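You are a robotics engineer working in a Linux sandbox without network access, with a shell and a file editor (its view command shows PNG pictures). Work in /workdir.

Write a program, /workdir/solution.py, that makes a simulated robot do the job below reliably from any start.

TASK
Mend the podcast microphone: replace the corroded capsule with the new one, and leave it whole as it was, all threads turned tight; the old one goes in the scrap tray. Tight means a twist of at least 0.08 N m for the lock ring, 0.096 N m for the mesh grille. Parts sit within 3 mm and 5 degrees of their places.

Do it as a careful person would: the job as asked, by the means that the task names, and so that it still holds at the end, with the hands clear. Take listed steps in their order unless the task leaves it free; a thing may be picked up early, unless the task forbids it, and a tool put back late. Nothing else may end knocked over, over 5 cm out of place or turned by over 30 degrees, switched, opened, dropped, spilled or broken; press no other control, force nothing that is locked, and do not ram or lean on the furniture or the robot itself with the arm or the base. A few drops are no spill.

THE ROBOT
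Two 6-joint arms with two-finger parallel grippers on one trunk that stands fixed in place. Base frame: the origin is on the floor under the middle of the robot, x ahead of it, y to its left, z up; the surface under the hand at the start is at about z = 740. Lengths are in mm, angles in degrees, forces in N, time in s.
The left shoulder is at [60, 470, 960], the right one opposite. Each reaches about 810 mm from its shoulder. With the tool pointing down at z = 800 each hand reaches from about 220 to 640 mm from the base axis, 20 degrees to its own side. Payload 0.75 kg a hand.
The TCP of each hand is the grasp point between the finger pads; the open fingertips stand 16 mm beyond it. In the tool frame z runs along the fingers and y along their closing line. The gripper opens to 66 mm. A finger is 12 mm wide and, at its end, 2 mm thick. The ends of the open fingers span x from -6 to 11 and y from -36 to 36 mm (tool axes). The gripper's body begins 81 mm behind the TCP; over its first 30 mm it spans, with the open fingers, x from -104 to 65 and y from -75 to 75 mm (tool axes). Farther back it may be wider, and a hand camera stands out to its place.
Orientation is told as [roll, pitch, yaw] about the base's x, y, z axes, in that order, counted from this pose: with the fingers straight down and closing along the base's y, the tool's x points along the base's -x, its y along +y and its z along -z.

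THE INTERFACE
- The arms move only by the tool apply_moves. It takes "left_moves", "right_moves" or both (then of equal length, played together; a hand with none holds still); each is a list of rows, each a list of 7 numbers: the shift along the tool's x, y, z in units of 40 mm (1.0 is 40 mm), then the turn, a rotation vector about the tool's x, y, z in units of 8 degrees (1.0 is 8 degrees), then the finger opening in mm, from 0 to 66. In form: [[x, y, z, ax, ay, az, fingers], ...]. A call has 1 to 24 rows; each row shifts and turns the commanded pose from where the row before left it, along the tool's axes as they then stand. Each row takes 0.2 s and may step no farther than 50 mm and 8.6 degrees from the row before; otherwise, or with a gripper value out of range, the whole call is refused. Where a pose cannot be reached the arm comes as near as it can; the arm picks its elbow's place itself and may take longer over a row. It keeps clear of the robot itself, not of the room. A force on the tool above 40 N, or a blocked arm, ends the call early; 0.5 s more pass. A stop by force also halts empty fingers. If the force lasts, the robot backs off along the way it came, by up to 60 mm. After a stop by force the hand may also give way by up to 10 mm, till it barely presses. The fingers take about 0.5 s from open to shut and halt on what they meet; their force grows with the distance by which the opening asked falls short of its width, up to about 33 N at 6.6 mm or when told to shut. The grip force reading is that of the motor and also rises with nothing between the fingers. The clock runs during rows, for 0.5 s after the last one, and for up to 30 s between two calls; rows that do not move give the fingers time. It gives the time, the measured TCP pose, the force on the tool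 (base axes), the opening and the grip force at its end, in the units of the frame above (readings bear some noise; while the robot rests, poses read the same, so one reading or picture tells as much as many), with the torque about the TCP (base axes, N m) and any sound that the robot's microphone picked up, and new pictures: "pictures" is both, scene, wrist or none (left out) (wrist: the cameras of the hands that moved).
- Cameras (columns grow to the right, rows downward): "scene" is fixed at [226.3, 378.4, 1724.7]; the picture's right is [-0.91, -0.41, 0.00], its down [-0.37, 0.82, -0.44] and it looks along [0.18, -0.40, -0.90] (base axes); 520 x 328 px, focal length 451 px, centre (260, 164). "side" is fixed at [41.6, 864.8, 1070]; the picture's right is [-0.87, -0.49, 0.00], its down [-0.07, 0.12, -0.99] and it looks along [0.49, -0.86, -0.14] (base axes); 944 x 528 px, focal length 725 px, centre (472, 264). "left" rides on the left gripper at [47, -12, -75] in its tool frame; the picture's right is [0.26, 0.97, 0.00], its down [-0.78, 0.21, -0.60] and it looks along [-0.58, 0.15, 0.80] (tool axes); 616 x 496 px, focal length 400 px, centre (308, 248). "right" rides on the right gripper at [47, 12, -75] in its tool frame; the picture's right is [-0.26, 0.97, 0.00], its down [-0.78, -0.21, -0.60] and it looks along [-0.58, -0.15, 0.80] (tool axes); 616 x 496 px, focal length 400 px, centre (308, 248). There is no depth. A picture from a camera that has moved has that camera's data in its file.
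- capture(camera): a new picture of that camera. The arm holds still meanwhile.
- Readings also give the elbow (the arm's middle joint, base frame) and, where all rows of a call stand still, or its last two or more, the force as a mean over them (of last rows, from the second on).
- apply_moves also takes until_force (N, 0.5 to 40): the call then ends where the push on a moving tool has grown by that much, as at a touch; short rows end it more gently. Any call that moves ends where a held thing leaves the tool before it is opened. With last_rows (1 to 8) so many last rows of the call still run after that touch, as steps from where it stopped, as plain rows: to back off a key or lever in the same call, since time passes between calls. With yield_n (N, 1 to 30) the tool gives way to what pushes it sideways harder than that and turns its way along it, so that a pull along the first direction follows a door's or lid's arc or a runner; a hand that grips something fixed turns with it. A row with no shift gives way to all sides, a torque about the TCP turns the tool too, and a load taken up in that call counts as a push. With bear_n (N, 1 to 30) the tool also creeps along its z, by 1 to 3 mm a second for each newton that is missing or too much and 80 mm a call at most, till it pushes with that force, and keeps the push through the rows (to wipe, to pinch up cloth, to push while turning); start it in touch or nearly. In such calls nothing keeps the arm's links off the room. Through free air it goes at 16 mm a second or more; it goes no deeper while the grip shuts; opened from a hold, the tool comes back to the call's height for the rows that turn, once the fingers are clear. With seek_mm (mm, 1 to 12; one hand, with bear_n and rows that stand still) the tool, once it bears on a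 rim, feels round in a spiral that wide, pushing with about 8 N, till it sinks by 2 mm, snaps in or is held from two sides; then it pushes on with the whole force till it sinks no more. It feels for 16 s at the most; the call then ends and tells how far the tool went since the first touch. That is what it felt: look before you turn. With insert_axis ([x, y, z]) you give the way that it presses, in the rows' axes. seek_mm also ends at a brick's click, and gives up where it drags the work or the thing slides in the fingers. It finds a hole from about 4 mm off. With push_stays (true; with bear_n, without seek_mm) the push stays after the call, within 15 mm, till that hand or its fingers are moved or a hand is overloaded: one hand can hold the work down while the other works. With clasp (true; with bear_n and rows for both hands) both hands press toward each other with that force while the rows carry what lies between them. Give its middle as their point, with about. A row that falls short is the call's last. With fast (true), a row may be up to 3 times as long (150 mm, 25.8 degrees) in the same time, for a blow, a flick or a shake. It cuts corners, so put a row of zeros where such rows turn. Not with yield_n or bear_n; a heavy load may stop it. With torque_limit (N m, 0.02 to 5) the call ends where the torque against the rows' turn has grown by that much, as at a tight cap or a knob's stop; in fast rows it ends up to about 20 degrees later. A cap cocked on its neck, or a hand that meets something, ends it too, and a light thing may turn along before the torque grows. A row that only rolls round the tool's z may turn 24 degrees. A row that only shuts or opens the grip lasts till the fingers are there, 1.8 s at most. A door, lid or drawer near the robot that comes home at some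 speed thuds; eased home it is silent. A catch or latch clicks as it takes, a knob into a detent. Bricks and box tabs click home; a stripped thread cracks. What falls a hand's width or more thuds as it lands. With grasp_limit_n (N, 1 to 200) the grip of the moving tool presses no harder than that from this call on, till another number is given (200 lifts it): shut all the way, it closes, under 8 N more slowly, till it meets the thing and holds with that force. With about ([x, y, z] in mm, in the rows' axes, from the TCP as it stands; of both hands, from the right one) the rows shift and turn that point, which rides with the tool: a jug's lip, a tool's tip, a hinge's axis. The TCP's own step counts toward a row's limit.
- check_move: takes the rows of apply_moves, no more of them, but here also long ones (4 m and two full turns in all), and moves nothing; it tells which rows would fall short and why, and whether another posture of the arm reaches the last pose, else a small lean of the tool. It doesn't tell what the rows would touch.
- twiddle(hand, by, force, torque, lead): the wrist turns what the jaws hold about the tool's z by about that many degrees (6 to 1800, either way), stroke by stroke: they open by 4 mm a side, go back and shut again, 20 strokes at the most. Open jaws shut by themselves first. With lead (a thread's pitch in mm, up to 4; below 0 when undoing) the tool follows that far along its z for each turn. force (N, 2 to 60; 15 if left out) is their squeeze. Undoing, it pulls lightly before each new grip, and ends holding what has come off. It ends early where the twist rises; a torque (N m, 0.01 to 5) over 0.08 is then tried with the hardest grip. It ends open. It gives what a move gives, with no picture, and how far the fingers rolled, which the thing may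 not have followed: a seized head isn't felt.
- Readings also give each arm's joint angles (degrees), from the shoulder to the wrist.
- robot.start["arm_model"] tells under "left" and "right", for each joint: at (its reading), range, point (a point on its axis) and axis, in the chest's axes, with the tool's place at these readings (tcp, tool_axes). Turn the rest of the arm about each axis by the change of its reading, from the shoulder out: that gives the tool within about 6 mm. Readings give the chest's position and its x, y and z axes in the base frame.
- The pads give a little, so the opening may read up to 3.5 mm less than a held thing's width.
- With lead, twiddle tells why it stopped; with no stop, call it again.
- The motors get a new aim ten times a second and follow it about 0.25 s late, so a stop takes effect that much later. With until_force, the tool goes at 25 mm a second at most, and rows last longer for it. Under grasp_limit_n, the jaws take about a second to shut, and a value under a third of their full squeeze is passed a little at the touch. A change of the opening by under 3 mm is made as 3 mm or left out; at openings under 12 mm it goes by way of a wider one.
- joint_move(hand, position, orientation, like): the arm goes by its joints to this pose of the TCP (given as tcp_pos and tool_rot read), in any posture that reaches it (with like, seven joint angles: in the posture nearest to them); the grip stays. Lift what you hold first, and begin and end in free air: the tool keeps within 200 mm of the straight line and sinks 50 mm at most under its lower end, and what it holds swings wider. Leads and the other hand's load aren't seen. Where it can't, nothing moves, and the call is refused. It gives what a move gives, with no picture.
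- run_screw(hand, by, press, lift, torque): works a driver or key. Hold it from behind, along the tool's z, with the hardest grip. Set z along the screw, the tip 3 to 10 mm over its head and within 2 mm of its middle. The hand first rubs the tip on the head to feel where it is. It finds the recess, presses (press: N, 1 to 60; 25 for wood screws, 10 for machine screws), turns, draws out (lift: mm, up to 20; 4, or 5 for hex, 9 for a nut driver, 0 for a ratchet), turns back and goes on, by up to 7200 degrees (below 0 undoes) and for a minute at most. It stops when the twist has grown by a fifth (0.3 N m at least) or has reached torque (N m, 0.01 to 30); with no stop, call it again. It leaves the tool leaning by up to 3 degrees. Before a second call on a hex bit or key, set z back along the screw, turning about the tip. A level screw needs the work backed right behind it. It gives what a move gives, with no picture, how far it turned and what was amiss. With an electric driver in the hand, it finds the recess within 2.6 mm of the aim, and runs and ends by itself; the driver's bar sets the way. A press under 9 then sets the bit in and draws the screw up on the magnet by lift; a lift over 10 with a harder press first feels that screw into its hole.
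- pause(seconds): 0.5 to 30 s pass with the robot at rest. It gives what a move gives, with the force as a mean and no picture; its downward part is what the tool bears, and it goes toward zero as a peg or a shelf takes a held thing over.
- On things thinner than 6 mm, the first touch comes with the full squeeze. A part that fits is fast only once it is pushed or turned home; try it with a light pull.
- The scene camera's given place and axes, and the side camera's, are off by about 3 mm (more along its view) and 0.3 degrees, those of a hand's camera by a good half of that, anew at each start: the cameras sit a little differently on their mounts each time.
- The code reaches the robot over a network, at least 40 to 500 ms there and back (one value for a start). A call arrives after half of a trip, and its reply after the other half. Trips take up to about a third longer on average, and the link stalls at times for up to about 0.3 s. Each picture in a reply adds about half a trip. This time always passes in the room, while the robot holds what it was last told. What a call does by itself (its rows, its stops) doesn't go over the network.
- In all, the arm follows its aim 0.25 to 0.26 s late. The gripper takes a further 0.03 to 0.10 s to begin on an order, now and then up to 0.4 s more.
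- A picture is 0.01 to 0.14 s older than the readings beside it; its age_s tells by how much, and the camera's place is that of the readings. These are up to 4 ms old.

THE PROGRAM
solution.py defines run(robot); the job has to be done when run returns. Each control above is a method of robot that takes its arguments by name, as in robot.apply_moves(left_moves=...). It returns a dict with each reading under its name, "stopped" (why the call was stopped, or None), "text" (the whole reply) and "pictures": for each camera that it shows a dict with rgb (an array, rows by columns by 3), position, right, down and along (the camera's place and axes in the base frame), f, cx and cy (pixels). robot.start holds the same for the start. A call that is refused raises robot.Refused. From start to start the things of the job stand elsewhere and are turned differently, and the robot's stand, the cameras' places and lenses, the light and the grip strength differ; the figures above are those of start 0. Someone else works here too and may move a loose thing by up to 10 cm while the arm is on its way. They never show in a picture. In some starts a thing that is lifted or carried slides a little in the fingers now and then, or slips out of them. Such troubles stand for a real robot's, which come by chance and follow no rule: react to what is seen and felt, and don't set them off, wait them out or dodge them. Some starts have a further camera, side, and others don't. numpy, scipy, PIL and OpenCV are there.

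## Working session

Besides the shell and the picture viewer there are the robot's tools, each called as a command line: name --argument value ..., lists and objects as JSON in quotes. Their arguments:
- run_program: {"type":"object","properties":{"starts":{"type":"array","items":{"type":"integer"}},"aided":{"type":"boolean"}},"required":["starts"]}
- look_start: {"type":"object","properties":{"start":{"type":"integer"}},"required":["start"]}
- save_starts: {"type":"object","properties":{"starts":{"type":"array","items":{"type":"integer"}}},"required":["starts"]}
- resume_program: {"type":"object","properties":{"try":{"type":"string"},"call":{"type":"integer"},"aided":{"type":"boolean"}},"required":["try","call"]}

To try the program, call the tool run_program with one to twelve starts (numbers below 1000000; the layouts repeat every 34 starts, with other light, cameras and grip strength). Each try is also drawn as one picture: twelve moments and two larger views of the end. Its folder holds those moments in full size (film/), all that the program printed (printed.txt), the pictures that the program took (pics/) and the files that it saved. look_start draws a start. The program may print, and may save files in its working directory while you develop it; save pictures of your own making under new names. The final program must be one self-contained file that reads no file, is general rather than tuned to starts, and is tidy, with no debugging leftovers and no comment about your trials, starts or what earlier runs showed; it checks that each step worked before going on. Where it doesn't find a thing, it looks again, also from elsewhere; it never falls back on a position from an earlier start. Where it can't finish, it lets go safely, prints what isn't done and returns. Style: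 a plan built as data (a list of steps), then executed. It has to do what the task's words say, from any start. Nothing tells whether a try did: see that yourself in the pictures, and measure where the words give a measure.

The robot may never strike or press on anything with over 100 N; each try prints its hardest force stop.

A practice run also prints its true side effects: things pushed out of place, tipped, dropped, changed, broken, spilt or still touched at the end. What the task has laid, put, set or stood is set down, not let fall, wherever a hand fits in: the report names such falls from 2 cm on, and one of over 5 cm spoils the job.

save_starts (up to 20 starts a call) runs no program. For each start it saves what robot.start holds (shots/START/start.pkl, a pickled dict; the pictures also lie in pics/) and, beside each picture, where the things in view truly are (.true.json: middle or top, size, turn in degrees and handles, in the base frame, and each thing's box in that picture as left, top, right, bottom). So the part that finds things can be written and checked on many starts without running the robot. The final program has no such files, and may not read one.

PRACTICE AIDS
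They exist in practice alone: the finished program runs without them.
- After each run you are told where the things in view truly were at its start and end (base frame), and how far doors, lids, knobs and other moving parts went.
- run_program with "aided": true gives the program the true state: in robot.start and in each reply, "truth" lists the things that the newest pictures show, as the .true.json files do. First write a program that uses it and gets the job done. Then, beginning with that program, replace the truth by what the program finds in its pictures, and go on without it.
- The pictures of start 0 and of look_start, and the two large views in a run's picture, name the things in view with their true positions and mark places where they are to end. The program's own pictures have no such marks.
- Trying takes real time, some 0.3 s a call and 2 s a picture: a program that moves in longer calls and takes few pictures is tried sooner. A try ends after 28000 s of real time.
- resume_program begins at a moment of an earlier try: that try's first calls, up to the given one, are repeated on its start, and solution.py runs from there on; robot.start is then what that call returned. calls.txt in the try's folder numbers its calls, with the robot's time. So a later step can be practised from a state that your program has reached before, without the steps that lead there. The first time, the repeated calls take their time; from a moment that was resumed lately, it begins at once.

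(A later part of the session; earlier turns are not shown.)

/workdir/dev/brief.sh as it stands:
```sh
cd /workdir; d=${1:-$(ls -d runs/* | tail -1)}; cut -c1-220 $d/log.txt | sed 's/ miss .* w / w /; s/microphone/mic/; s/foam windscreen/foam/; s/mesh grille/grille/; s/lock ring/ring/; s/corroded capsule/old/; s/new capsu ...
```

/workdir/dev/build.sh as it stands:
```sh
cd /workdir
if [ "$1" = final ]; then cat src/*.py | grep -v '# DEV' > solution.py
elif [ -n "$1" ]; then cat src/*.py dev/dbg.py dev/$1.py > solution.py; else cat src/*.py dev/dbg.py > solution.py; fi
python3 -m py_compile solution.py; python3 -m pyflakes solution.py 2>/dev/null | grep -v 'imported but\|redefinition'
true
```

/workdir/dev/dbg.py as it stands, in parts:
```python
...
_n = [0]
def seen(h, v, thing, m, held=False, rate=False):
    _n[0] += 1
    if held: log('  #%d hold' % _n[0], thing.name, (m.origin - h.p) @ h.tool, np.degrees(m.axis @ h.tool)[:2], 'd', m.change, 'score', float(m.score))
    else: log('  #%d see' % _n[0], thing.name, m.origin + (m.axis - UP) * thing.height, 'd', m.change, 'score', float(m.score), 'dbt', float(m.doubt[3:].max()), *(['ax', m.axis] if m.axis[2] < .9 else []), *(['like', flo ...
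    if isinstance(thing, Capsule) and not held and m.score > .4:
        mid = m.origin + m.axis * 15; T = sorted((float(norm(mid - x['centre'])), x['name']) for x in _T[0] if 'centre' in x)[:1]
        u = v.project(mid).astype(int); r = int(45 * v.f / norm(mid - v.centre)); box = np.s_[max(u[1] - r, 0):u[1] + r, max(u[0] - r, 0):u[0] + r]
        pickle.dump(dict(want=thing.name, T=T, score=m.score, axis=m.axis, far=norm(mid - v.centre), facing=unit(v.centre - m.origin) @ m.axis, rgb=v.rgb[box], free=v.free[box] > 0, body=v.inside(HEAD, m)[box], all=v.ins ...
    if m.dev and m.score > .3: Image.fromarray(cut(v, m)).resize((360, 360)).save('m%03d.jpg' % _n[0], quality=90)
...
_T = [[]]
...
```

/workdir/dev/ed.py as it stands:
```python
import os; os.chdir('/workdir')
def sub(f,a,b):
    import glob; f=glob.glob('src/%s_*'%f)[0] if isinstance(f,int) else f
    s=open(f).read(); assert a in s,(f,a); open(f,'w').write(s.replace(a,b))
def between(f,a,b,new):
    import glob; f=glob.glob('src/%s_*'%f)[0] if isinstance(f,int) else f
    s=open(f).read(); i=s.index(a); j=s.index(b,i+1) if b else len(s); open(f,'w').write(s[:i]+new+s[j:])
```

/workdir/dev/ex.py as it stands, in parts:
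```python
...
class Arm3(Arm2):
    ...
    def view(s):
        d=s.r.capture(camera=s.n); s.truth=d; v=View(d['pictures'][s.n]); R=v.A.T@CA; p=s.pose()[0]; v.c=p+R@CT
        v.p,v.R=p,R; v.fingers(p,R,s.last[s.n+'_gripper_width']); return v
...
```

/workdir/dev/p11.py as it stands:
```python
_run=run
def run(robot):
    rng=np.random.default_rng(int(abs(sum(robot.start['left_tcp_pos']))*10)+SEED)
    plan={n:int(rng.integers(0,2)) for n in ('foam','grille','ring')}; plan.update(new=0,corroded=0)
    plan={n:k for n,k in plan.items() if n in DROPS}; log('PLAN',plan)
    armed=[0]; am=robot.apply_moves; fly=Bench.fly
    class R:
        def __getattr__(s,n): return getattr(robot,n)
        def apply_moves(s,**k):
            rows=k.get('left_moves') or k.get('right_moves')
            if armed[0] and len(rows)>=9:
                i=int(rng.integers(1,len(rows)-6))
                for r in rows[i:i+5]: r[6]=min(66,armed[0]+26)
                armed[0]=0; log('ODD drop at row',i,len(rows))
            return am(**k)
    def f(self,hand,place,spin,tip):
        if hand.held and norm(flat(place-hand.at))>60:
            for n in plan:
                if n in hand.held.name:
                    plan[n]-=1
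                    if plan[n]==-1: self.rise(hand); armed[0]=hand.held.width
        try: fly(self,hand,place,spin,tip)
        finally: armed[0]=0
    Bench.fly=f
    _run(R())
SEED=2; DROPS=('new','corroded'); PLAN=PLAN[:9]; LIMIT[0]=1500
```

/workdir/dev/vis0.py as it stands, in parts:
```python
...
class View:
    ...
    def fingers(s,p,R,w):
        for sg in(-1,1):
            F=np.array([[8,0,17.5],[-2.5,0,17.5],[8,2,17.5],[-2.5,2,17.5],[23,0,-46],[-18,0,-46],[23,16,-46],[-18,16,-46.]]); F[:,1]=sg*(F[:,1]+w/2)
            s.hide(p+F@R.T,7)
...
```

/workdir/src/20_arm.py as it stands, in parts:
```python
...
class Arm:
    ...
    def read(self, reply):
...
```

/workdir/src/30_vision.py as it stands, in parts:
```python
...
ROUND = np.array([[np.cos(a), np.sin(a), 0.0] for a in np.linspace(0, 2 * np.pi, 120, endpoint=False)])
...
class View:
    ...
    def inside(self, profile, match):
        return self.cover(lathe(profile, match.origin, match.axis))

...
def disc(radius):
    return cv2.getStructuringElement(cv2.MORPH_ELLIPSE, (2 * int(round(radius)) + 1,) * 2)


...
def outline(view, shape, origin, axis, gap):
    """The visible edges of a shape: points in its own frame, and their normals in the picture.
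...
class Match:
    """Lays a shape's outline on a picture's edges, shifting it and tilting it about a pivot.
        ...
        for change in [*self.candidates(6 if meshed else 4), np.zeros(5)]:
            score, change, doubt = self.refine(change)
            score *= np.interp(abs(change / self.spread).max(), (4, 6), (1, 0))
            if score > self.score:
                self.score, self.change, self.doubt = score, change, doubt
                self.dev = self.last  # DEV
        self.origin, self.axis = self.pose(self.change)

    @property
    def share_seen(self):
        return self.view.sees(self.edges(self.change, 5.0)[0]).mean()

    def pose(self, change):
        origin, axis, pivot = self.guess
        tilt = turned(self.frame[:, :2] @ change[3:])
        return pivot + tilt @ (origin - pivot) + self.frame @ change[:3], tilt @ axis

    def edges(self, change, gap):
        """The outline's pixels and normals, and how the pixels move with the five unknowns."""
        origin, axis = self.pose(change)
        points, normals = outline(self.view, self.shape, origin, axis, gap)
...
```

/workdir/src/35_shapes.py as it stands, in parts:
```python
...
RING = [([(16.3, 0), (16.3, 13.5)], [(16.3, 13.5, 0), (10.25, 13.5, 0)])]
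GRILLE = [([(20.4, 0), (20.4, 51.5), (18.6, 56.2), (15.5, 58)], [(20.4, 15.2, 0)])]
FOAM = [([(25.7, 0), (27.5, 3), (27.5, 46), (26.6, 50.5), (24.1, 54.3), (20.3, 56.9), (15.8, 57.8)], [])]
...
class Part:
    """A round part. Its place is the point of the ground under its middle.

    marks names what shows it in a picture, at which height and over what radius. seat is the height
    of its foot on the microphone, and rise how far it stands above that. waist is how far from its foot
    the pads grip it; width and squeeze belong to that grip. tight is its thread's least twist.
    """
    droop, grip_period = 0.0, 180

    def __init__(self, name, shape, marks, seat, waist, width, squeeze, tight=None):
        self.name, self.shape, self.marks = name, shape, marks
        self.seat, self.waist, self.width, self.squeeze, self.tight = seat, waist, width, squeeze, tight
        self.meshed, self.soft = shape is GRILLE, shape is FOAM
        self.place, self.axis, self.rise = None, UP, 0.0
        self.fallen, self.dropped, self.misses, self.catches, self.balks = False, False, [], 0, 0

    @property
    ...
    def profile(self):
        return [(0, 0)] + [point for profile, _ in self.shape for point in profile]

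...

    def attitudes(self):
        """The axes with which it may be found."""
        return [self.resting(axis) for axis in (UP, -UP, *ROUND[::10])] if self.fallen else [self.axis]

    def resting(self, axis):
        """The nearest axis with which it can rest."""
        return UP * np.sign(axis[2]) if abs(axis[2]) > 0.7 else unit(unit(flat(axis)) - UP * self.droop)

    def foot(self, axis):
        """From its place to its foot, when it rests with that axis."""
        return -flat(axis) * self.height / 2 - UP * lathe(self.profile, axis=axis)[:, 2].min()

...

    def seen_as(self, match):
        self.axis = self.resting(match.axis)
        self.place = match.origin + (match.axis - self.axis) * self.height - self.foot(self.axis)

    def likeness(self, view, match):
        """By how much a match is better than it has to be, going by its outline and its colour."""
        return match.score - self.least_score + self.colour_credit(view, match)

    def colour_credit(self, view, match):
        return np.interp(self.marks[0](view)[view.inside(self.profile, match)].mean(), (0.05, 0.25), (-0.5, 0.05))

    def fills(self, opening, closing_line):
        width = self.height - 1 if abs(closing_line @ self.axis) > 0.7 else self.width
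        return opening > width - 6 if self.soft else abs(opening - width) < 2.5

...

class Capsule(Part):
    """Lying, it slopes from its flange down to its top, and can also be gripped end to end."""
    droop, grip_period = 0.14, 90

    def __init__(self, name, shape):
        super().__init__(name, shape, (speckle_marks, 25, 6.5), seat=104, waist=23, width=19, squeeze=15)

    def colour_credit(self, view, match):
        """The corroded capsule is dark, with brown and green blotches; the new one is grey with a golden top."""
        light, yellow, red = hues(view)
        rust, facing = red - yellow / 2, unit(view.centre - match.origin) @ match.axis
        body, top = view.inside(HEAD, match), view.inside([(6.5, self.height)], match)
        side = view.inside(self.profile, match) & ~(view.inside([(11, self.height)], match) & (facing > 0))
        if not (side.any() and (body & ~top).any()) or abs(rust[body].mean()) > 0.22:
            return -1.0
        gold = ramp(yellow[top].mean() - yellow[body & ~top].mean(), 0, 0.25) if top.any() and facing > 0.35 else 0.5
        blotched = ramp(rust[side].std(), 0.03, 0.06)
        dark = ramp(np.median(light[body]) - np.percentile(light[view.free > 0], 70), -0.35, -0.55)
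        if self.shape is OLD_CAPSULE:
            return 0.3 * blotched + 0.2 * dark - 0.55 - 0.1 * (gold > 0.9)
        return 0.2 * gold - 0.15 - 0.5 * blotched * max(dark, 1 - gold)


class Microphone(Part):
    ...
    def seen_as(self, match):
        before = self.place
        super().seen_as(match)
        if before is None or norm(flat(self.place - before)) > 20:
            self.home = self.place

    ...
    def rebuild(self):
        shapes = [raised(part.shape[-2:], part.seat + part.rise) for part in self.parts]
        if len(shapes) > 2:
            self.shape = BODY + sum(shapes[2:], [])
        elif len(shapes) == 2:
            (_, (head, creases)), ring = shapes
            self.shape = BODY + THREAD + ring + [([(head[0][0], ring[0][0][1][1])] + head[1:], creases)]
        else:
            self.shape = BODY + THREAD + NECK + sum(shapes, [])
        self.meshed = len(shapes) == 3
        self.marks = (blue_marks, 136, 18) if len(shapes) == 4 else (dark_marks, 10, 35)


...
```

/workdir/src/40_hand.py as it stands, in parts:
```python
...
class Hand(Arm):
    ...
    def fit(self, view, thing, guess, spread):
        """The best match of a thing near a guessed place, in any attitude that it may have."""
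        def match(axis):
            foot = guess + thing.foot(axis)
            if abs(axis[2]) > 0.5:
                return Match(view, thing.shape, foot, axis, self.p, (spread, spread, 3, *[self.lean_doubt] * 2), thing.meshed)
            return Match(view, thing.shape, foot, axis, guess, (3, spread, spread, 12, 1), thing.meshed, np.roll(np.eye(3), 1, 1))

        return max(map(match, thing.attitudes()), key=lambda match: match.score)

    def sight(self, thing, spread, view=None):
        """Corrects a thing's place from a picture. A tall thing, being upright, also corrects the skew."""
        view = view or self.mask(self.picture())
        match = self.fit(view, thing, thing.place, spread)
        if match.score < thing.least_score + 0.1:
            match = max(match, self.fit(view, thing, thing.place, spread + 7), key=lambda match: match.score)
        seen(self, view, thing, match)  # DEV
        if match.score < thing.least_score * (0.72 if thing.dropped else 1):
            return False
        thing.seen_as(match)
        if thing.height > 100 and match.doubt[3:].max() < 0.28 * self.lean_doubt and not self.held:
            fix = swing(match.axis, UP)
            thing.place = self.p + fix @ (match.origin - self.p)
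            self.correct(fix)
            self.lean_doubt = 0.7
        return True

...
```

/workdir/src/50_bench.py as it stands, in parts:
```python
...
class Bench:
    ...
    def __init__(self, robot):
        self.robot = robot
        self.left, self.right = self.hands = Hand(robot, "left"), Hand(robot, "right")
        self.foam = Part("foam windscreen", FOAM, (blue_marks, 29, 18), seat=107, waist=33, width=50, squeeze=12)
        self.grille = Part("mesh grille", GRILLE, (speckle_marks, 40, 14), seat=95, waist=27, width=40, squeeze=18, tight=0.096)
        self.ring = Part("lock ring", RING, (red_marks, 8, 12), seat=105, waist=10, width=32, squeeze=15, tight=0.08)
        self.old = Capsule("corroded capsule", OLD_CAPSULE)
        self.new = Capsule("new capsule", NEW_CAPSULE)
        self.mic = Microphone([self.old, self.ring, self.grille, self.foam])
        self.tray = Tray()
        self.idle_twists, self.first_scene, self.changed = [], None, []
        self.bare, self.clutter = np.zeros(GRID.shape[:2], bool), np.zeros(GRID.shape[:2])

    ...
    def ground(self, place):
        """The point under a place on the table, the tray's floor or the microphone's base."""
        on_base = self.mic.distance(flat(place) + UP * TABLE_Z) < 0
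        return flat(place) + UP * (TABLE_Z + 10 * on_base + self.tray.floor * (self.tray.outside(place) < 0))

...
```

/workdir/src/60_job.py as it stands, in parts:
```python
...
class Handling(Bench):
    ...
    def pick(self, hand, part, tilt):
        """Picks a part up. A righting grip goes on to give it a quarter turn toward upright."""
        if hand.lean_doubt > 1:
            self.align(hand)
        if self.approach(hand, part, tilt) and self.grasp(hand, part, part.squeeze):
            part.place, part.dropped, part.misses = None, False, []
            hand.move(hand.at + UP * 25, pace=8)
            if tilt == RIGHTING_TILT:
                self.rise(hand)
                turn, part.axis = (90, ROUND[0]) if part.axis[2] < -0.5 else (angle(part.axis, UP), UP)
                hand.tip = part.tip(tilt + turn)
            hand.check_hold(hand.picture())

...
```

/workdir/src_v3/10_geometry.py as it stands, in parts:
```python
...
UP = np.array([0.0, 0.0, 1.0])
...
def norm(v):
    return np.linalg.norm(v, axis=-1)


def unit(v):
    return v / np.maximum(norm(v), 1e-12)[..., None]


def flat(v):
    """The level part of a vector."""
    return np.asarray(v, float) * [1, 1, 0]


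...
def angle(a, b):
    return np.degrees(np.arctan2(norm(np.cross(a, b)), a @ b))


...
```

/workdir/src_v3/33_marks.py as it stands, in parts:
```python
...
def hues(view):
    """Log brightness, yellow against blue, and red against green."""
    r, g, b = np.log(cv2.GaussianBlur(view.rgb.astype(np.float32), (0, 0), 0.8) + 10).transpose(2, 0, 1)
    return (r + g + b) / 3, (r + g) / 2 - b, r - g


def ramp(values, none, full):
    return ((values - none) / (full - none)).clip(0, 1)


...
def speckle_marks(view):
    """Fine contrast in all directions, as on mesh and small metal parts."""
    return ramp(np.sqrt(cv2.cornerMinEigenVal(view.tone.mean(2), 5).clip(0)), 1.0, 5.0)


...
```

View /workdir/t.png

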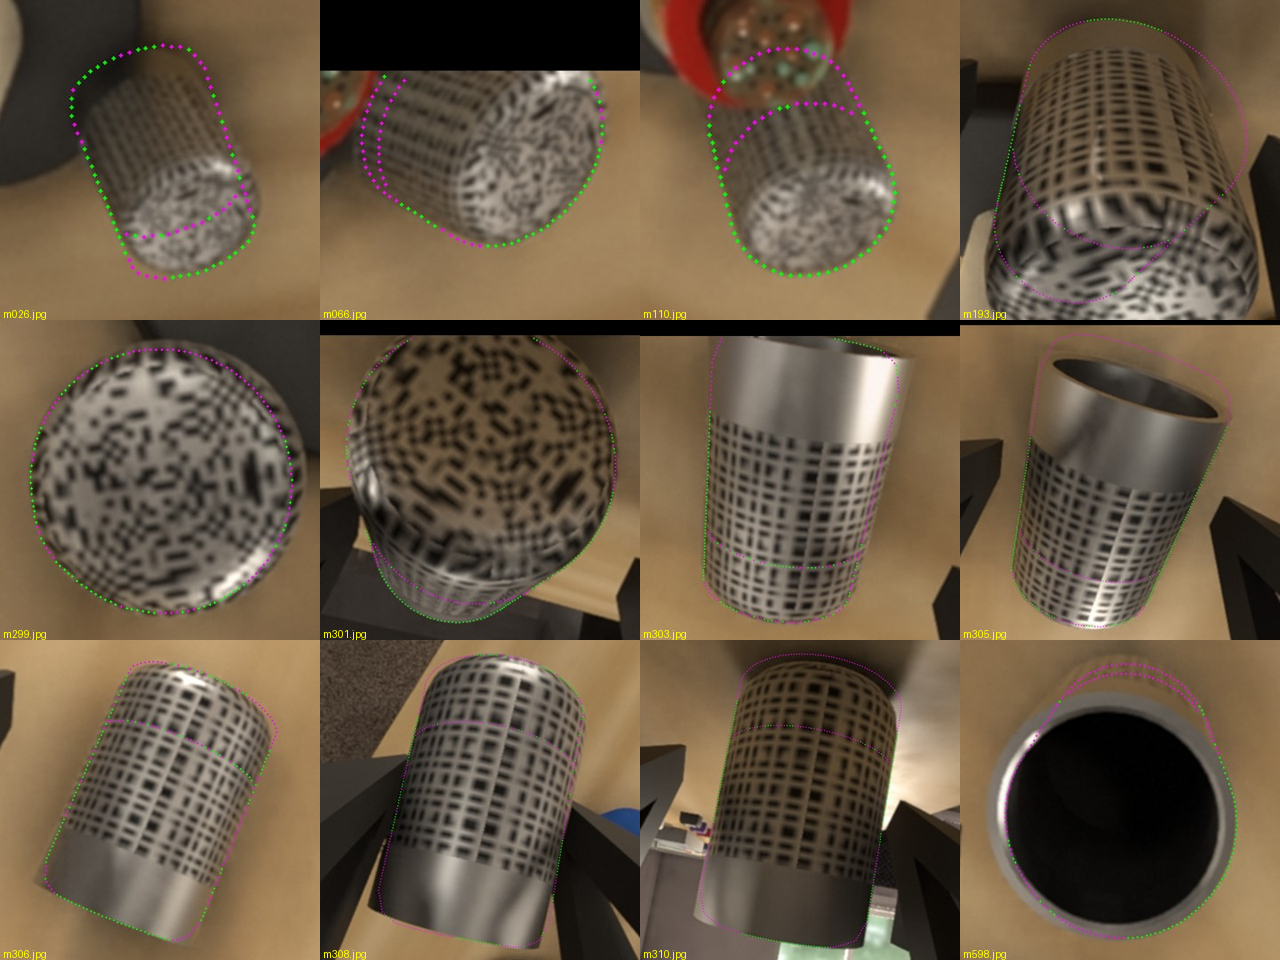

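```bash
cd /workdir && python3 - <<'E'
exec(open('/workdir/dev/ed.py').read())
sub(35,"""    droop, grip_period = 0.0, 180
""","""    droop, grip_period, least_score, meshed, soft = 0.0, 180, 0.5, False, False
""")
sub(35,"""        self.meshed, self.soft = shape is GRILLE, shape is FOAM
""","")
sub(35,"""    @property
    def least_score(self):
        return 0.4 if self.meshed else 0.5

""","")
sub(35,"""        self.meshed = len(shapes) == 3
""","""        self.meshed, self.least_score = (True, Grille.least_score) if len(shapes) == 3 else (False, Part.least_score)
""")
between(35,"    def attitudes(","    def foot(",'''    def attitudes(self):
        """The axes with which it may be found."""
        if self.fallen:
            return [self.resting(axis) for axis in (UP, -UP, *ROUND[::10])]
        return [self.axis] if self.upright and not self.dropped else [self.axis, self.resting(-self.axis)]

    def resting(self, axis):
        """The nearest axis with which it can rest on level ground."""
        return UP * np.sign(axis[2]) if abs(axis[2]) > 0.7 else unit(unit(flat(axis)) - UP * self.droop)

''')
between(35,"    def seen_as(self, match):\n        self.axis","    def colour_credit(",'''    def seen_as(self, match):
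        leans = self.dropped and angle(match.axis, self.resting(match.axis)) > 9
        self.axis = match.axis if leans else self.resting(match.axis)
        self.place = match.origin + (match.axis - self.axis) * self.height - self.foot(self.axis)

    def likeness(self, view, match):
        """By how much a match is better than it has to be, going by its outline, its ends and its colour."""
        return match.score - self.least_score + self.end_credit(view, match) + self.colour_credit(view, match)

    def end_credit(self, view, match):
        """What speaks for a match having the part the right way round, besides its outline."""
        return 0.0

''')
sub(35,"class Capsule(Part):",'''class Foam(Part):
    """It squashes in the fingers. Its hollow shows dark."""
    soft = True

    def end_credit(self, view, match):
        light = hues(view)[0]
        for height, sign in ((0, -1), (self.height, 1)):
            end = view.inside([(15, height)], match) & (view.free > 0)
            if sign * unit(view.centre - match.origin - match.axis * height) @ match.axis > 0.3 and end.any():
                shade = np.percentile(light[view.inside(self.profile, match)], 85) - light[end].mean()
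                return sign * np.interp(shade, (0.2, 0.6), (0.1, -0.1))
        return 0.0


class Grille(Part):
    """Its collar and its hollow are plain, the rest is mesh."""
    least_score, meshed = 0.4, True

    def end_credit(self, view, match):
        whole = view.inside(self.profile, match) & (view.free > 0)
        if (view.centre - match.origin) @ match.axis > COLLAR[-1][1]:
            mesh = view.inside(COLLAR[-1:] + self.profile[2:], match)
        else:
            mesh = ~view.inside(COLLAR, match)
        speckle = cv2.morphologyEx(speckle_marks(view), cv2.MORPH_CLOSE, disc(2.5 * view.f / norm(view.centre - match.origin)))
        return 0.3 * ((2 * mesh - 1) * (ramp(speckle, 0, 0.3) - 0.5))[whole].sum() / max(whole.sum(), 1) - 0.05


class Capsule(Part):''')
sub(35,"GRILLE = [([(20.4, 0), (20.4, 51.5), (18.6, 56.2), (15.5, 58)], [(20.4, 15.2, 0)])]","COLLAR = [(20.4, 0), (20.4, 15.2)]\nGRILLE = [([(20.4, 0), (20.4, 51.5), (18.6, 56.2), (15.5, 58)], [(20.4, 15.2, 0), (17.8, 0, -1)])]")
sub(50,'self.foam = Part(','self.foam = Foam(')
sub(50,'self.grille = Part(','self.grille = Grille(')
between(40,"        def match(axis):","    def sight(",'''        def match(axis):
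            foot = guess + thing.foot(axis)
            pivot, freedom, frame = foot + axis * thing.height / 2, (spread, spread, 3, 7, 7), np.eye(3)
            if abs(axis[2]) < 0.5:
                freedom, frame = (3, spread, spread, 12, 3), np.c_[UP, unit(np.cross(UP, axis)), unit(flat(axis))]
            elif not thing.dropped:
                pivot, freedom = self.p, (spread, spread, 3, self.lean_doubt, self.lean_doubt)
            return Match(view, thing.shape, foot, axis, pivot, freedom, thing.meshed, frame)

        return max(map(match, thing.attitudes()), key=lambda match: match.score + thing.end_credit(view, match))

''')
sub(60,"""            part.place, part.dropped, part.misses = None, False, []
""","""            part.place, part.dropped, part.misses = None, False, []
            part.axis = UP if part.upright else part.axis
""")
sub('dev/dbg.py',"""    if isinstance(thing, Capsule) and not held and m.score > .4:""","""    T = [x for x in _T[0] if thing.name in x['name'] and 'centre' in x]
    if not held and T and (thing.dropped or not thing.upright) and norm(m.origin + m.axis * thing.height / 2 - T[0]['centre']) < 40 and not hasattr(v, 'kept'):
        v.kept = 1
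        pickle.dump(dict(name=thing.name, T=T[0], p=h.p, png=cv2.imencode('.png', v.rgb)[1], free=cv2.imencode('.png', v.free)[1], centre=v.centre, axes=v.axes, f=v.f, middle=v.middle, origin=m.origin, axis=m.axis, score=m.score), open('v%03d.pkl' % _n[0], 'wb'))
    if 0 and isinstance(thing, Capsule) and not held and m.score > .4:""")
E
sed -i "s/plan={n:int(rng.integers(0,2)) for n/plan={n:int(rng.integers(0,WHICH)) for n/; \$d" dev/p11.py; echo "SEED=3; WHICH=1; DROPS=('foam','grille','ring'); PLAN=PLAN[:7]; LIMIT[0]=1200" >> dev/p11.py; sh dev/build.sh p11
```

```text
(no output)
```

run_program --starts '[57,58,59,60,61,62,63,64]' --aided true

```text
start 57: the program ran to its end; ended at 379 s after 212 calls; force stops 0; side effects: none; picture: runs/048_start57/film.png
truly, at the start (base frame, mm): podcast microphone middle [389.0, 91.0, 796.0], turned -124.0 degrees; new capsule middle [405.0, -126.0, 755.0], turned -72.0 degrees; foam windscreen middle [389.0, 91.0, 876.0], turned -124.0 degrees; mesh grille middle [389.0, 91.0, 864.0], turned -124.0 degrees; scrap tray top [502.0, -70.0, 744.0], turned -90.0 degrees; capsule holder middle [362.0, -40.0, 746.0], turned 90.0 degrees; scrap tray middle [502.0, -70.0, 753.0], turned -90.0 degrees; black keycap middle [362.0, 456.0, 745.0], turned -84.0 degrees
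truly, at the end (base frame, mm): podcast microphone middle [389.0, 89.0, 796.0], turned -122.0 degrees; new capsule middle [405.0, -126.0, 755.0], turned -72.0 degrees; foam windscreen middle [405.0, 231.0, 769.0], turned -115.0 degrees; lock ring middle [367.0, 191.0, 747.0], turned 72.0 degrees; mesh grille middle [483.0, 275.0, 769.0], turned 97.0 degrees; corroded capsule middle [389.0, 89.0, 859.0], turned -122.0 degrees; scrap tray top [502.0, -70.0, 744.0], turned -90.0 degrees; black keycap middle [362.0, 456.0, 745.0], turned -84.0 degrees; red plug middle [408.0, -465.0, 745.0], turned 90.0 degrees; orange keycap middle [422.0, 456.0, 745.0], turned -99.0 degrees; red plug middle [408.0, -425.0, 745.0], turned 90.0 degrees; capsule holder middle [362.0, -40.0, 746.0], turned 90.0 degrees; purple keycap middle [362.0, 508.0, 745.0], turned -92.0 degrees; blue keycap middle [422.0, 508.0, 745.0], turned -84.0 degrees; jog wheel middle [542.0, 450.0, 748.0], turned 90.0 degrees; green keycap middle [482.0, 508.0, 745.0], turned -90.0 degrees
Trying again, because the lock ring has slipped from the fingers.
The microphone is mended.

start 58: the program ran to its end; ended at 389 s after 193 calls; force stops 0; side effects: none; picture: runs/048_start58/film.png
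truly, at the start (base frame, mm): podcast microphone middle [287.0, 60.0, 796.0], turned -63.0 degrees; new capsule middle [357.0, -155.0, 755.0], turned 151.0 degrees; foam windscreen middle [287.0, 60.0, 876.0], turned -63.0 degrees; mesh grille middle [287.0, 60.0, 864.0], turned -63.0 degrees; scrap tray top [441.0, 12.0, 744.0], turned -83.0 degrees; capsule holder middle [262.0, -90.0, 746.0], turned 90.0 degrees; orange keycap middle [322.0, 406.0, 745.0], turned -99.0 degrees; jog wheel middle [442.0, 400.0, 748.0], turned 90.0 degrees; black keycap middle [262.0, 406.0, 745.0], turned -84.0 degrees; leaflet middle [609.0, 95.0, 873.0], turned -93.0 degrees; scrap tray middle [441.0, 12.0, 753.0], turned -83.0 degrees; blue keycap middle [322.0, 458.0, 745.0], turned -84.0 degrees; green keycap middle [382.0, 458.0, 745.0], turned -90.0 degrees; purple keycap middle [262.0, 458.0, 745.0], turned -92.0 degrees; white keycap middle [322.0, 510.0, 745.0], turned -99.0 degrees; yellow keycap middle [382.0, 510.0, 745.0], turned -92.0 degrees
truly, at the end (base frame, mm): podcast microphone middle [288.0, 60.0, 796.0], turned -63.0 degrees; new capsule middle [357.0, -155.0, 755.0], turned 151.0 degrees; foam windscreen middle [338.0, 139.0, 769.0], turned -51.0 degrees; lock ring middle [286.0, 65.0, 871.0], turned 142.0 degrees; mesh grille middle [472.0, 137.0, 769.0], turned 128.0 degrees; corroded capsule middle [288.0, 60.0, 859.0], turned -62.0 degrees; scrap tray top [441.0, 12.0, 744.0], turned -83.0 degrees; red plug middle [308.0, -515.0, 745.0], turned 90.0 degrees; red plug middle [308.0, -475.0, 745.0], turned 90.0 degrees; red patch lead middle [424.0, -495.0, 742.0]; capsule holder middle [262.0, -90.0, 746.0], turned 90.0 degrees; scrap tray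 middle [441.0, 12.0, 753.0], turned -83.0 degrees; orange keycap middle [322.0, 406.0, 745.0], turned -99.0 degrees; blue keycap middle [322.0, 458.0, 745.0], turned -84.0 degrees; jog wheel middle [442.0, 400.0, 748.0], turned 90.0 degrees; leaflet middle [609.0, 95.0, 873.0], turned -93.0 degrees
Trying again, because the foam windscreen has slipped from the fingers.
Trying again, because the mesh grille has slipped from the fingers.
Trying again, because the lock ring has slipped from the fingers.
The microphone is mended.

start 59: the program ran to its end; ended at 383 s after 229 calls; force stops 0; side effects: none; picture: runs/048_start59/film.png
truly, at the start (base frame, mm): podcast microphone middle [381.0, 76.0, 796.0], turned -66.0 degrees; new capsule middle [505.0, 109.0, 755.0], turned -30.0 degrees; foam windscreen middle [381.0, 76.0, 876.0], turned -66.0 degrees; mesh grille middle [381.0, 76.0, 864.0], turned -66.0 degrees; scrap tray top [552.0, -70.0, 744.0], turned -90.0 degrees; capsule holder middle [412.0, -40.0, 746.0], turned 90.0 degrees; scrap tray middle [552.0, -70.0, 753.0], turned -90.0 degrees
truly, at the end (base frame, mm): podcast microphone middle [381.0, 76.0, 796.0], turned -66.0 degrees; new capsule middle [505.0, 109.0, 755.0], turned -30.0 degrees; foam windscreen middle [369.0, 208.0, 769.0], turned -55.0 degrees; lock ring middle [524.0, 245.0, 747.0], turned 143.0 degrees; mesh grille middle [424.0, 281.0, 769.0], turned 146.0 degrees; corroded capsule middle [382.0, 76.0, 859.0], turned -64.0 degrees; scrap tray top [552.0, -70.0, 744.0], turned -90.0 degrees; orange keycap middle [472.0, 456.0, 745.0], turned -99.0 degrees; black keycap middle [412.0, 456.0, 745.0], turned -84.0 degrees; jog wheel middle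 [592.0, 450.0, 748.0], turned 90.0 degrees; purple keycap middle [412.0, 508.0, 745.0], turned -92.0 degrees; leaflet middle [737.0, 172.0, 873.0], turned -92.0 degrees; red plug middle [458.0, -465.0, 745.0], turned 90.0 degrees; red plug middle [458.0, -425.0, 745.0], turned 90.0 degrees; capsule holder middle [412.0, -40.0, 746.0], turned 90.0 degrees; scrap tray middle [552.0, -70.0, 753.0], turned -90.0 degrees
Trying again, because the foam windscreen has slipped from the fingers.
Trying again, because the lock ring has slipped from the fingers.
The microphone is mended.

start 60: the program ran to its end; ended at 552 s after 269 calls; force stops 0; side effects: none; picture: runs/048_start60/film.png
truly, at the start (base frame, mm): podcast microphone middle [487.0, 195.0, 796.0], turned -113.0 degrees; new capsule middle [330.0, 45.0, 755.0], turned -31.0 degrees; foam windscreen middle [487.0, 195.0, 876.0], turned -113.0 degrees; mesh grille middle [487.0, 195.0, 864.0], turned -113.0 degrees; scrap tray top [507.0, 48.0, 744.0], turned 10.0 degrees; capsule holder middle [412.0, 60.0, 746.0], turned 90.0 degrees; scrap tray middle [507.0, 48.0, 753.0], turned 10.0 degrees; red plug middle [458.0, -325.0, 745.0], turned 90.0 degrees; red plug middle [458.0, -365.0, 745.0], turned 90.0 degrees; black keycap middle [412.0, 556.0, 745.0], turned -84.0 degrees
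truly, at the end (base frame, mm): podcast microphone middle [487.0, 194.0, 796.0], turned -113.0 degrees; new capsule middle [330.0, 45.0, 755.0], turned -31.0 degrees; foam windscreen middle [393.0, 312.0, 769.0], turned -109.0 degrees; lock ring middle [522.0, 343.0, 747.0], turned 99.0 degrees; mesh grille middle [439.0, 297.0, 769.0], turned -30.0 degrees; corroded capsule middle [488.0, 194.0, 859.0], turned -112.0 degrees; scrap tray top [507.0, 48.0, 744.0], turned 10.0 degrees; orange keycap middle [472.0, 556.0, 745.0], turned -99.0 degrees; black keycap middle [412.0, 556.0, 745.0], turned -84.0 degrees; jog wheel middle [592.0, 550.0, 748.0], turned 90.0 degrees; blue keycap middle [472.0, 608.0, 745.0], turned -84.0 degrees; purple keycap middle [412.0, 608.0, 745.0], turned -92.0 degrees; leaflet middle [743.0, 227.0, 873.0], turned -75.0 degrees; green keycap middle [532.0, 608.0, 745.0], turned -90.0 degrees; capsule holder middle [412.0, 60.0, 746.0], turned 90.0 degrees; scrap tray middle [507.0, 48.0, 753.0], turned 10.0 degrees
Trying again, because the foam windscreen has slipped from the fingers.
Trying again, because the mesh grille has slipped from the fingers.
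Trying again, because the lock ring has slipped from the fingers.
The microphone is mended.

start 61: the program ran to its end; ended at 699 s after 370 calls; force stops 0; side effects: none; picture: runs/048_start61/film.png
truly, at the start (base frame, mm): podcast microphone middle [424.0, 225.0, 796.0], turned -50.0 degrees; new capsule middle [529.0, 178.0, 755.0], turned 85.0 degrees; foam windscreen middle [424.0, 225.0, 876.0], turned -50.0 degrees; mesh grille middle [424.0, 225.0, 864.0], turned -50.0 degrees; scrap tray top [551.0, 44.0, 744.0], turned -131.0 degrees; capsule holder middle [412.0, 10.0, 746.0], turned 90.0 degrees; black keycap middle [412.0, 506.0, 745.0], turned -84.0 degrees; orange keycap middle [472.0, 506.0, 745.0], turned -99.0 degrees; purple keycap middle [412.0, 558.0, 745.0], turned -92.0 degrees; blue keycap middle [472.0, 558.0, 745.0], turned -84.0 degrees; red keycap middle [412.0, 610.0, 745.0], turned -94.0 degrees; green keycap middle [532.0, 558.0, 745.0], turned -90.0 degrees; white keycap middle [472.0, 610.0, 745.0], turned -99.0 degrees; jog wheel middle [592.0, 500.0, 748.0], turned 90.0 degrees; yellow keycap middle [532.0, 610.0, 745.0], turned -92.0 degrees; scrap tray middle [551.0, 44.0, 753.0], turned -131.0 degrees
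truly, at the end (base frame, mm): podcast microphone middle [425.0, 224.0, 796.0], turned -50.0 degrees; new capsule middle [529.0, 178.0, 755.0], turned 85.0 degrees; foam windscreen middle [505.0, 346.0, 769.0], turned -29.0 degrees; lock ring middle [161.0, -92.0, 53.0], turned -116.0 degrees; mesh grille middle [390.0, 393.0, 769.0], turned -158.0 degrees; corroded capsule middle [424.0, 225.0, 859.0], turned -49.0 degrees; scrap tray top [551.0, 44.0, 744.0], turned -131.0 degrees; red keycap middle [412.0, 610.0, 745.0], turned -94.0 degrees; purple keycap middle [412.0, 558.0, 745.0], turned -92.0 degrees; black keycap middle [412.0, 506.0, 745.0], turned -84.0 degrees; white keycap middle [472.0, 610.0, 745.0], turned -99.0 degrees; blue keycap middle [472.0, 558.0, 745.0], turned -84.0 degrees; orange keycap middle [472.0, 506.0, 745.0], turned -99.0 degrees; yellow keycap middle [532.0, 610.0, 745.0], turned -92.0 degrees; green keycap middle [532.0, 558.0, 745.0], turned -90.0 degrees; red plug middle [458.0, -415.0, 745.0], turned 90.0 degrees
Trying again, because the mesh grille has slipped from the fingers.
Trying again, because the lock ring has slipped from the fingers.
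Stopped, because the lock ring is nowhere to be seen. Not done: set the lock ring aside.

start 62: the program ran to its end; ended at 445 s after 257 calls; force stops 0; side effects: none; picture: runs/048_start62/film.png
truly, at the start (base frame, mm): podcast microphone middle [401.0, 138.0, 796.0], turned -97.0 degrees; new capsule middle [281.0, -146.0, 755.0], turned -102.0 degrees; foam windscreen middle [401.0, 138.0, 876.0], turned -97.0 degrees; mesh grille middle [401.0, 138.0, 864.0], turned -97.0 degrees; scrap tray top [406.0, -82.0, 744.0], turned 103.0 degrees; capsule holder middle [312.0, -90.0, 746.0], turned 90.0 degrees; scrap tray middle [406.0, -82.0, 753.0], turned 103.0 degrees; orange keycap middle [372.0, 406.0, 745.0], turned -99.0 degrees; jog wheel middle [492.0, 400.0, 748.0], turned 90.0 degrees; blue keycap middle [372.0, 458.0, 745.0], turned -84.0 degrees; purple keycap middle [312.0, 458.0, 745.0], turned -92.0 degrees; green keycap middle [432.0, 458.0, 745.0], turned -90.0 degrees; white keycap middle [372.0, 510.0, 745.0], turned -99.0 degrees; red keycap middle [312.0, 510.0, 745.0], turned -94.0 degrees; yellow keycap middle [432.0, 510.0, 745.0], turned -92.0 degrees; leaflet middle [661.0, 123.0, 873.0], turned -103.0 degrees
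truly, at the end (base frame, mm): podcast microphone middle [402.0, 138.0, 796.0], turned -97.0 degrees; new capsule middle [281.0, -146.0, 755.0], turned -102.0 degrees; foam windscreen middle [357.0, 276.0, 769.0], turned -79.0 degrees; lock ring middle [343.0, 67.0, 747.0], turned 89.0 degrees; mesh grille middle [279.0, 186.0, 769.0], turned -26.0 degrees; corroded capsule middle [402.0, 138.0, 859.0], turned -97.0 degrees; scrap tray top [406.0, -82.0, 744.0], turned 103.0 degrees; red plug middle [358.0, -515.0, 745.0], turned 90.0 degrees; capsule holder middle [312.0, -90.0, 746.0], turned 90.0 degrees; red plug middle [358.0, -475.0, 745.0], turned 90.0 degrees; scrap tray middle [406.0, -82.0, 753.0], turned 103.0 degrees; red patch lead middle [474.0, -495.0, 742.0]; black keycap middle [312.0, 406.0, 745.0], turned -84.0 degrees; orange keycap middle [372.0, 406.0, 745.0], turned -99.0 degrees; leaflet middle [661.0, 123.0, 873.0], turned -103.0 degrees; purple keycap middle [312.0, 458.0, 745.0], turned -92.0 degrees
Trying again, because the foam windscreen has slipped from the fingers.
Trying again, because the mesh grille has slipped from the fingers.
Trying again, because the lock ring has slipped from the fingers.
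The microphone is mended.

start 63: the program ran to its end; ended at 367 s after 220 calls; force stops 0; side effects: none; picture: runs/048_start63/film.png
truly, at the start (base frame, mm): podcast microphone middle [562.0, 211.0, 796.0], turned -92.0 degrees; new capsule middle [403.0, -47.0, 755.0], turned 121.0 degrees; foam windscreen middle [562.0, 211.0, 876.0], turned -92.0 degrees; mesh grille middle [562.0, 211.0, 864.0], turned -92.0 degrees; scrap tray top [525.0, 21.0, 744.0], turned 167.0 degrees; capsule holder middle [412.0, 10.0, 746.0], turned 90.0 degrees; scrap tray middle [525.0, 21.0, 753.0], turned 167.0 degrees
truly, at the end (base frame, mm): podcast microphone middle [544.0, 218.0, 796.0], turned -92.0 degrees; new capsule middle [403.0, -47.0, 755.0], turned 121.0 degrees; foam windscreen middle [390.0, 103.0, 769.0], turned -53.0 degrees; lock ring middle [553.0, 312.0, 747.0], turned 115.0 degrees; mesh grille middle [465.0, 283.0, 769.0], turned 118.0 degrees; corroded capsule middle [544.0, 219.0, 859.0], turned -92.0 degrees; scrap tray top [525.0, 21.0, 744.0], turned 167.0 degrees; orange keycap middle [472.0, 506.0, 745.0], turned -99.0 degrees; black keycap middle [412.0, 506.0, 745.0], turned -84.0 degrees; jog wheel middle [592.0, 500.0, 748.0], turned 90.0 degrees; blue keycap middle [472.0, 558.0, 745.0], turned -84.0 degrees; green keycap middle [532.0, 558.0, 745.0], turned -90.0 degrees; purple keycap middle [412.0, 558.0, 745.0], turned -92.0 degrees; white keycap middle [472.0, 610.0, 745.0], turned -99.0 degrees; yellow keycap middle [532.0, 610.0, 745.0], turned -92.0 degrees; red plug middle [458.0, -415.0, 745.0], turned 90.0 degrees
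Trying again, because the foam windscreen has slipped from the fingers.
Trying again, because the mesh grille has slipped from the fingers.
Trying again, because the lock ring has slipped from the fingers.
The microphone is mended.

start 64: the program ran to its end; ended at 511 s after 249 calls; force stops 0; side effects: none; picture: runs/048_start64/film.png
truly, at the start (base frame, mm): podcast microphone middle [481.0, 92.0, 796.0], turned -62.0 degrees; new capsule middle [327.0, -14.0, 755.0], turned -88.0 degrees; foam windscreen middle [481.0, 92.0, 876.0], turned -62.0 degrees; mesh grille middle [481.0, 92.0, 864.0], turned -62.0 degrees; scrap tray top [430.0, -188.0, 744.0], turned 24.0 degrees; black keycap middle [412.0, 406.0, 745.0], turned -84.0 degrees; orange keycap middle [472.0, 406.0, 745.0], turned -99.0 degrees; capsule holder middle [412.0, -90.0, 746.0], turned 90.0 degrees; purple keycap middle [412.0, 458.0, 745.0], turned -92.0 degrees; scrap tray middle [430.0, -188.0, 753.0], turned 24.0 degrees; blue keycap middle [472.0, 458.0, 745.0], turned -84.0 degrees; jog wheel middle [592.0, 400.0, 748.0], turned 90.0 degrees; leaflet middle [721.0, 118.0, 873.0], turned -104.0 degrees; green keycap middle [532.0, 458.0, 745.0], turned -90.0 degrees; red keycap middle [412.0, 510.0, 745.0], turned -94.0 degrees; white keycap middle [472.0, 510.0, 745.0], turned -99.0 degrees
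truly, at the end (base frame, mm): podcast microphone middle [463.0, 101.0, 796.0], turned -63.0 degrees; new capsule middle [327.0, -14.0, 755.0], turned -88.0 degrees; foam windscreen middle [429.0, 204.0, 769.0], turned -57.0 degrees; lock ring middle [398.0, 239.0, 747.0], turned -30.0 degrees; mesh grille middle [341.0, 172.0, 769.0], turned 110.0 degrees; corroded capsule middle [463.0, 101.0, 859.0], turned -63.0 degrees; scrap tray top [430.0, -188.0, 744.0], turned 24.0 degrees; black keycap middle [412.0, 406.0, 745.0], turned -84.0 degrees; orange keycap middle [472.0, 406.0, 745.0], turned -99.0 degrees; purple keycap middle [412.0, 458.0, 745.0], turned -92.0 degrees; blue keycap middle [472.0, 458.0, 745.0], turned -84.0 degrees; red keycap middle [412.0, 510.0, 745.0], turned -94.0 degrees; red plug middle [458.0, -515.0, 745.0], turned 90.0 degrees; red plug middle [458.0, -475.0, 745.0], turned 90.0 degrees; green keycap middle [532.0, 458.0, 745.0], turned -90.0 degrees; white keycap middle [472.0, 510.0, 745.0], turned -99.0 degrees
Trying again, because the lock ring has slipped from the fingers.
The microphone is mended.
```

```bash
cd /workdir; for d in runs/048_*; do echo "## $d"; sh dev/brief.sh $d | grep -E 'FELL|^set down|TROUBLE' | sed 's/ | micro.*//; s/\([0-9][0-9]\)\.[0-9]\([] ]\)/\1\2/g; s/^set down \(t[0-9]*\) .* T /  sd \1 /; s/ y-\?[0-9]*//' | awk '/^  sd/{printf "%s;",$0; next}{printf "\n%s",$0}'; echo; done
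```

```text
## runs/048_start57
  sd t81 foam 405 231 769 t0;  sd t234 grille 483 275 769 t0;
FELL [368 186 739] [0.0 0.0 1.0] T ring 367 191 747 t0
## runs/048_start58

FELL [338 140 740] [0.0 0.0 1.0] T foam 338 139 769 t0
FELL [471 138 739] [0.0 0.0 1.0] T grille 472 137 769 t0
FELL [287 69 868] [0.0 0.0 1.0] T ring 286 65 871 t40
## runs/048_start59

FELL [369 209 739] [0.0 0.0 1.0] T foam 369 208 769 t0  sd t240 grille 424 281 769 t0;
FELL [525 246 738] [0.0 0.0 1.0] T ring 524 245 747 t0
## runs/048_start60

FELL [421 306 738] [0.0 0.0 1.0] T foam 421 305 769 t0
FELL [519 215 751] [0.0 0.0 1.0] T grille 439 297 769 t0
FELL [524 343 738] [0.0 0.0 1.0] T ring 522 343 747 t0
## runs/048_start61
  sd t97 foam 505 346 769 t0;
FELL [357 340 738] [0.9 0.5 0.0] T grille 360 344 761 t90  sd t299 grille 390 393 769 t0;
TROUBLE the ring is nowhere to be seen
## runs/048_start62

FELL [350 269 741] [0.0 0.0 1.0] T foam 357 276 769 t0
FELL [551 264 739] [-0.8 -0.6 -0.0] T grille 551 270 761 t90  sd t315 grille 279 186 769 t0;
FELL [336 61 741] [0.0 0.0 1.0] T ring 343 67 747 t0
## runs/048_start63

FELL [388 98 739] [0.0 0.0 1.0] T foam 390 103 769 t0
FELL [466 280 739] [0.0 0.0 1.0] T grille 465 283 769 t0
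FELL [555 309 738] [0.0 0.0 1.0] T ring 553 312 747 t0
## runs/048_start64
  sd t100 foam 425 209 769 t0;  sd t315 grille 341 172 769 t0;
FELL [399 241 738] [0.0 0.0 1.0] T ring 398 239 747 t180
```

```bash
cd /workdir; ls; ls src dev; wc src/*; cat dev/build.sh
```

```text
__pycache__
camerr.py
dev
dump.py
old
pics
runs
sheet0.png
sheet1.png
sheet2.png
shots
solution.py
src
src_v1
src_v2
src_v3
start0
t.png
t2.png
dev:
a1.py
a2.py
a3.py
a4.py
a5.py
a6.py
a7.py
a8.py
a9.py
b1.py
b2.py
b3.py
b4.py
b5.py
b6.py
brief.sh
build.sh
bundle.py
c1.py
c2.py
c3.py
c4.py
c5.py
c6.py
col.py
crop.py
crops.py
dbg.py
e1.py
e2.py
e3.py
e4.py
e5.py
e6.py
e7.py
ed.py
ex.py
f1.py
fake.py
final_044.py
fo.py
last.sh
lg.sh
lib0.py
off.py
p1.py
p10.py
p11.py
p12.py
p2.py
p3.py
p4.py
p5.py
p6.py
p7.py
p8.py
p9.py
pb.py
plot.py
sheet.py
st.py
sum.sh
util.py
vis0.py

src:
10_geometry.py
20_arm.py
30_vision.py
33_marks.py
35_shapes.py
40_hand.py
50_bench.py
60_job.py
   64   179  1462 src/10_geometry.py
  232  1373 11457 src/20_arm.py
  235  1572 12673 src/30_vision.py
   80   403  3135 src/33_marks.py
  245  1469 11502 src/35_shapes.py
  145   855  7335 src/40_hand.py
  307  2079 16888 src/50_bench.py
  455  2367 21095 src/60_job.py
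 1763 10297 85547 total
cd /workdir
if [ "$1" = final ]; then cat src/*.py | grep -v '# DEV' > solution.py
elif [ -n "$1" ]; then cat src/*.py dev/dbg.py dev/$1.py > solution.py; else cat src/*.py dev/dbg.py > solution.py; fi
python3 -m py_compile solution.py; python3 -m pyflakes solution.py 2>/dev/null | grep -v 'imported but\|redefinition'
true
```

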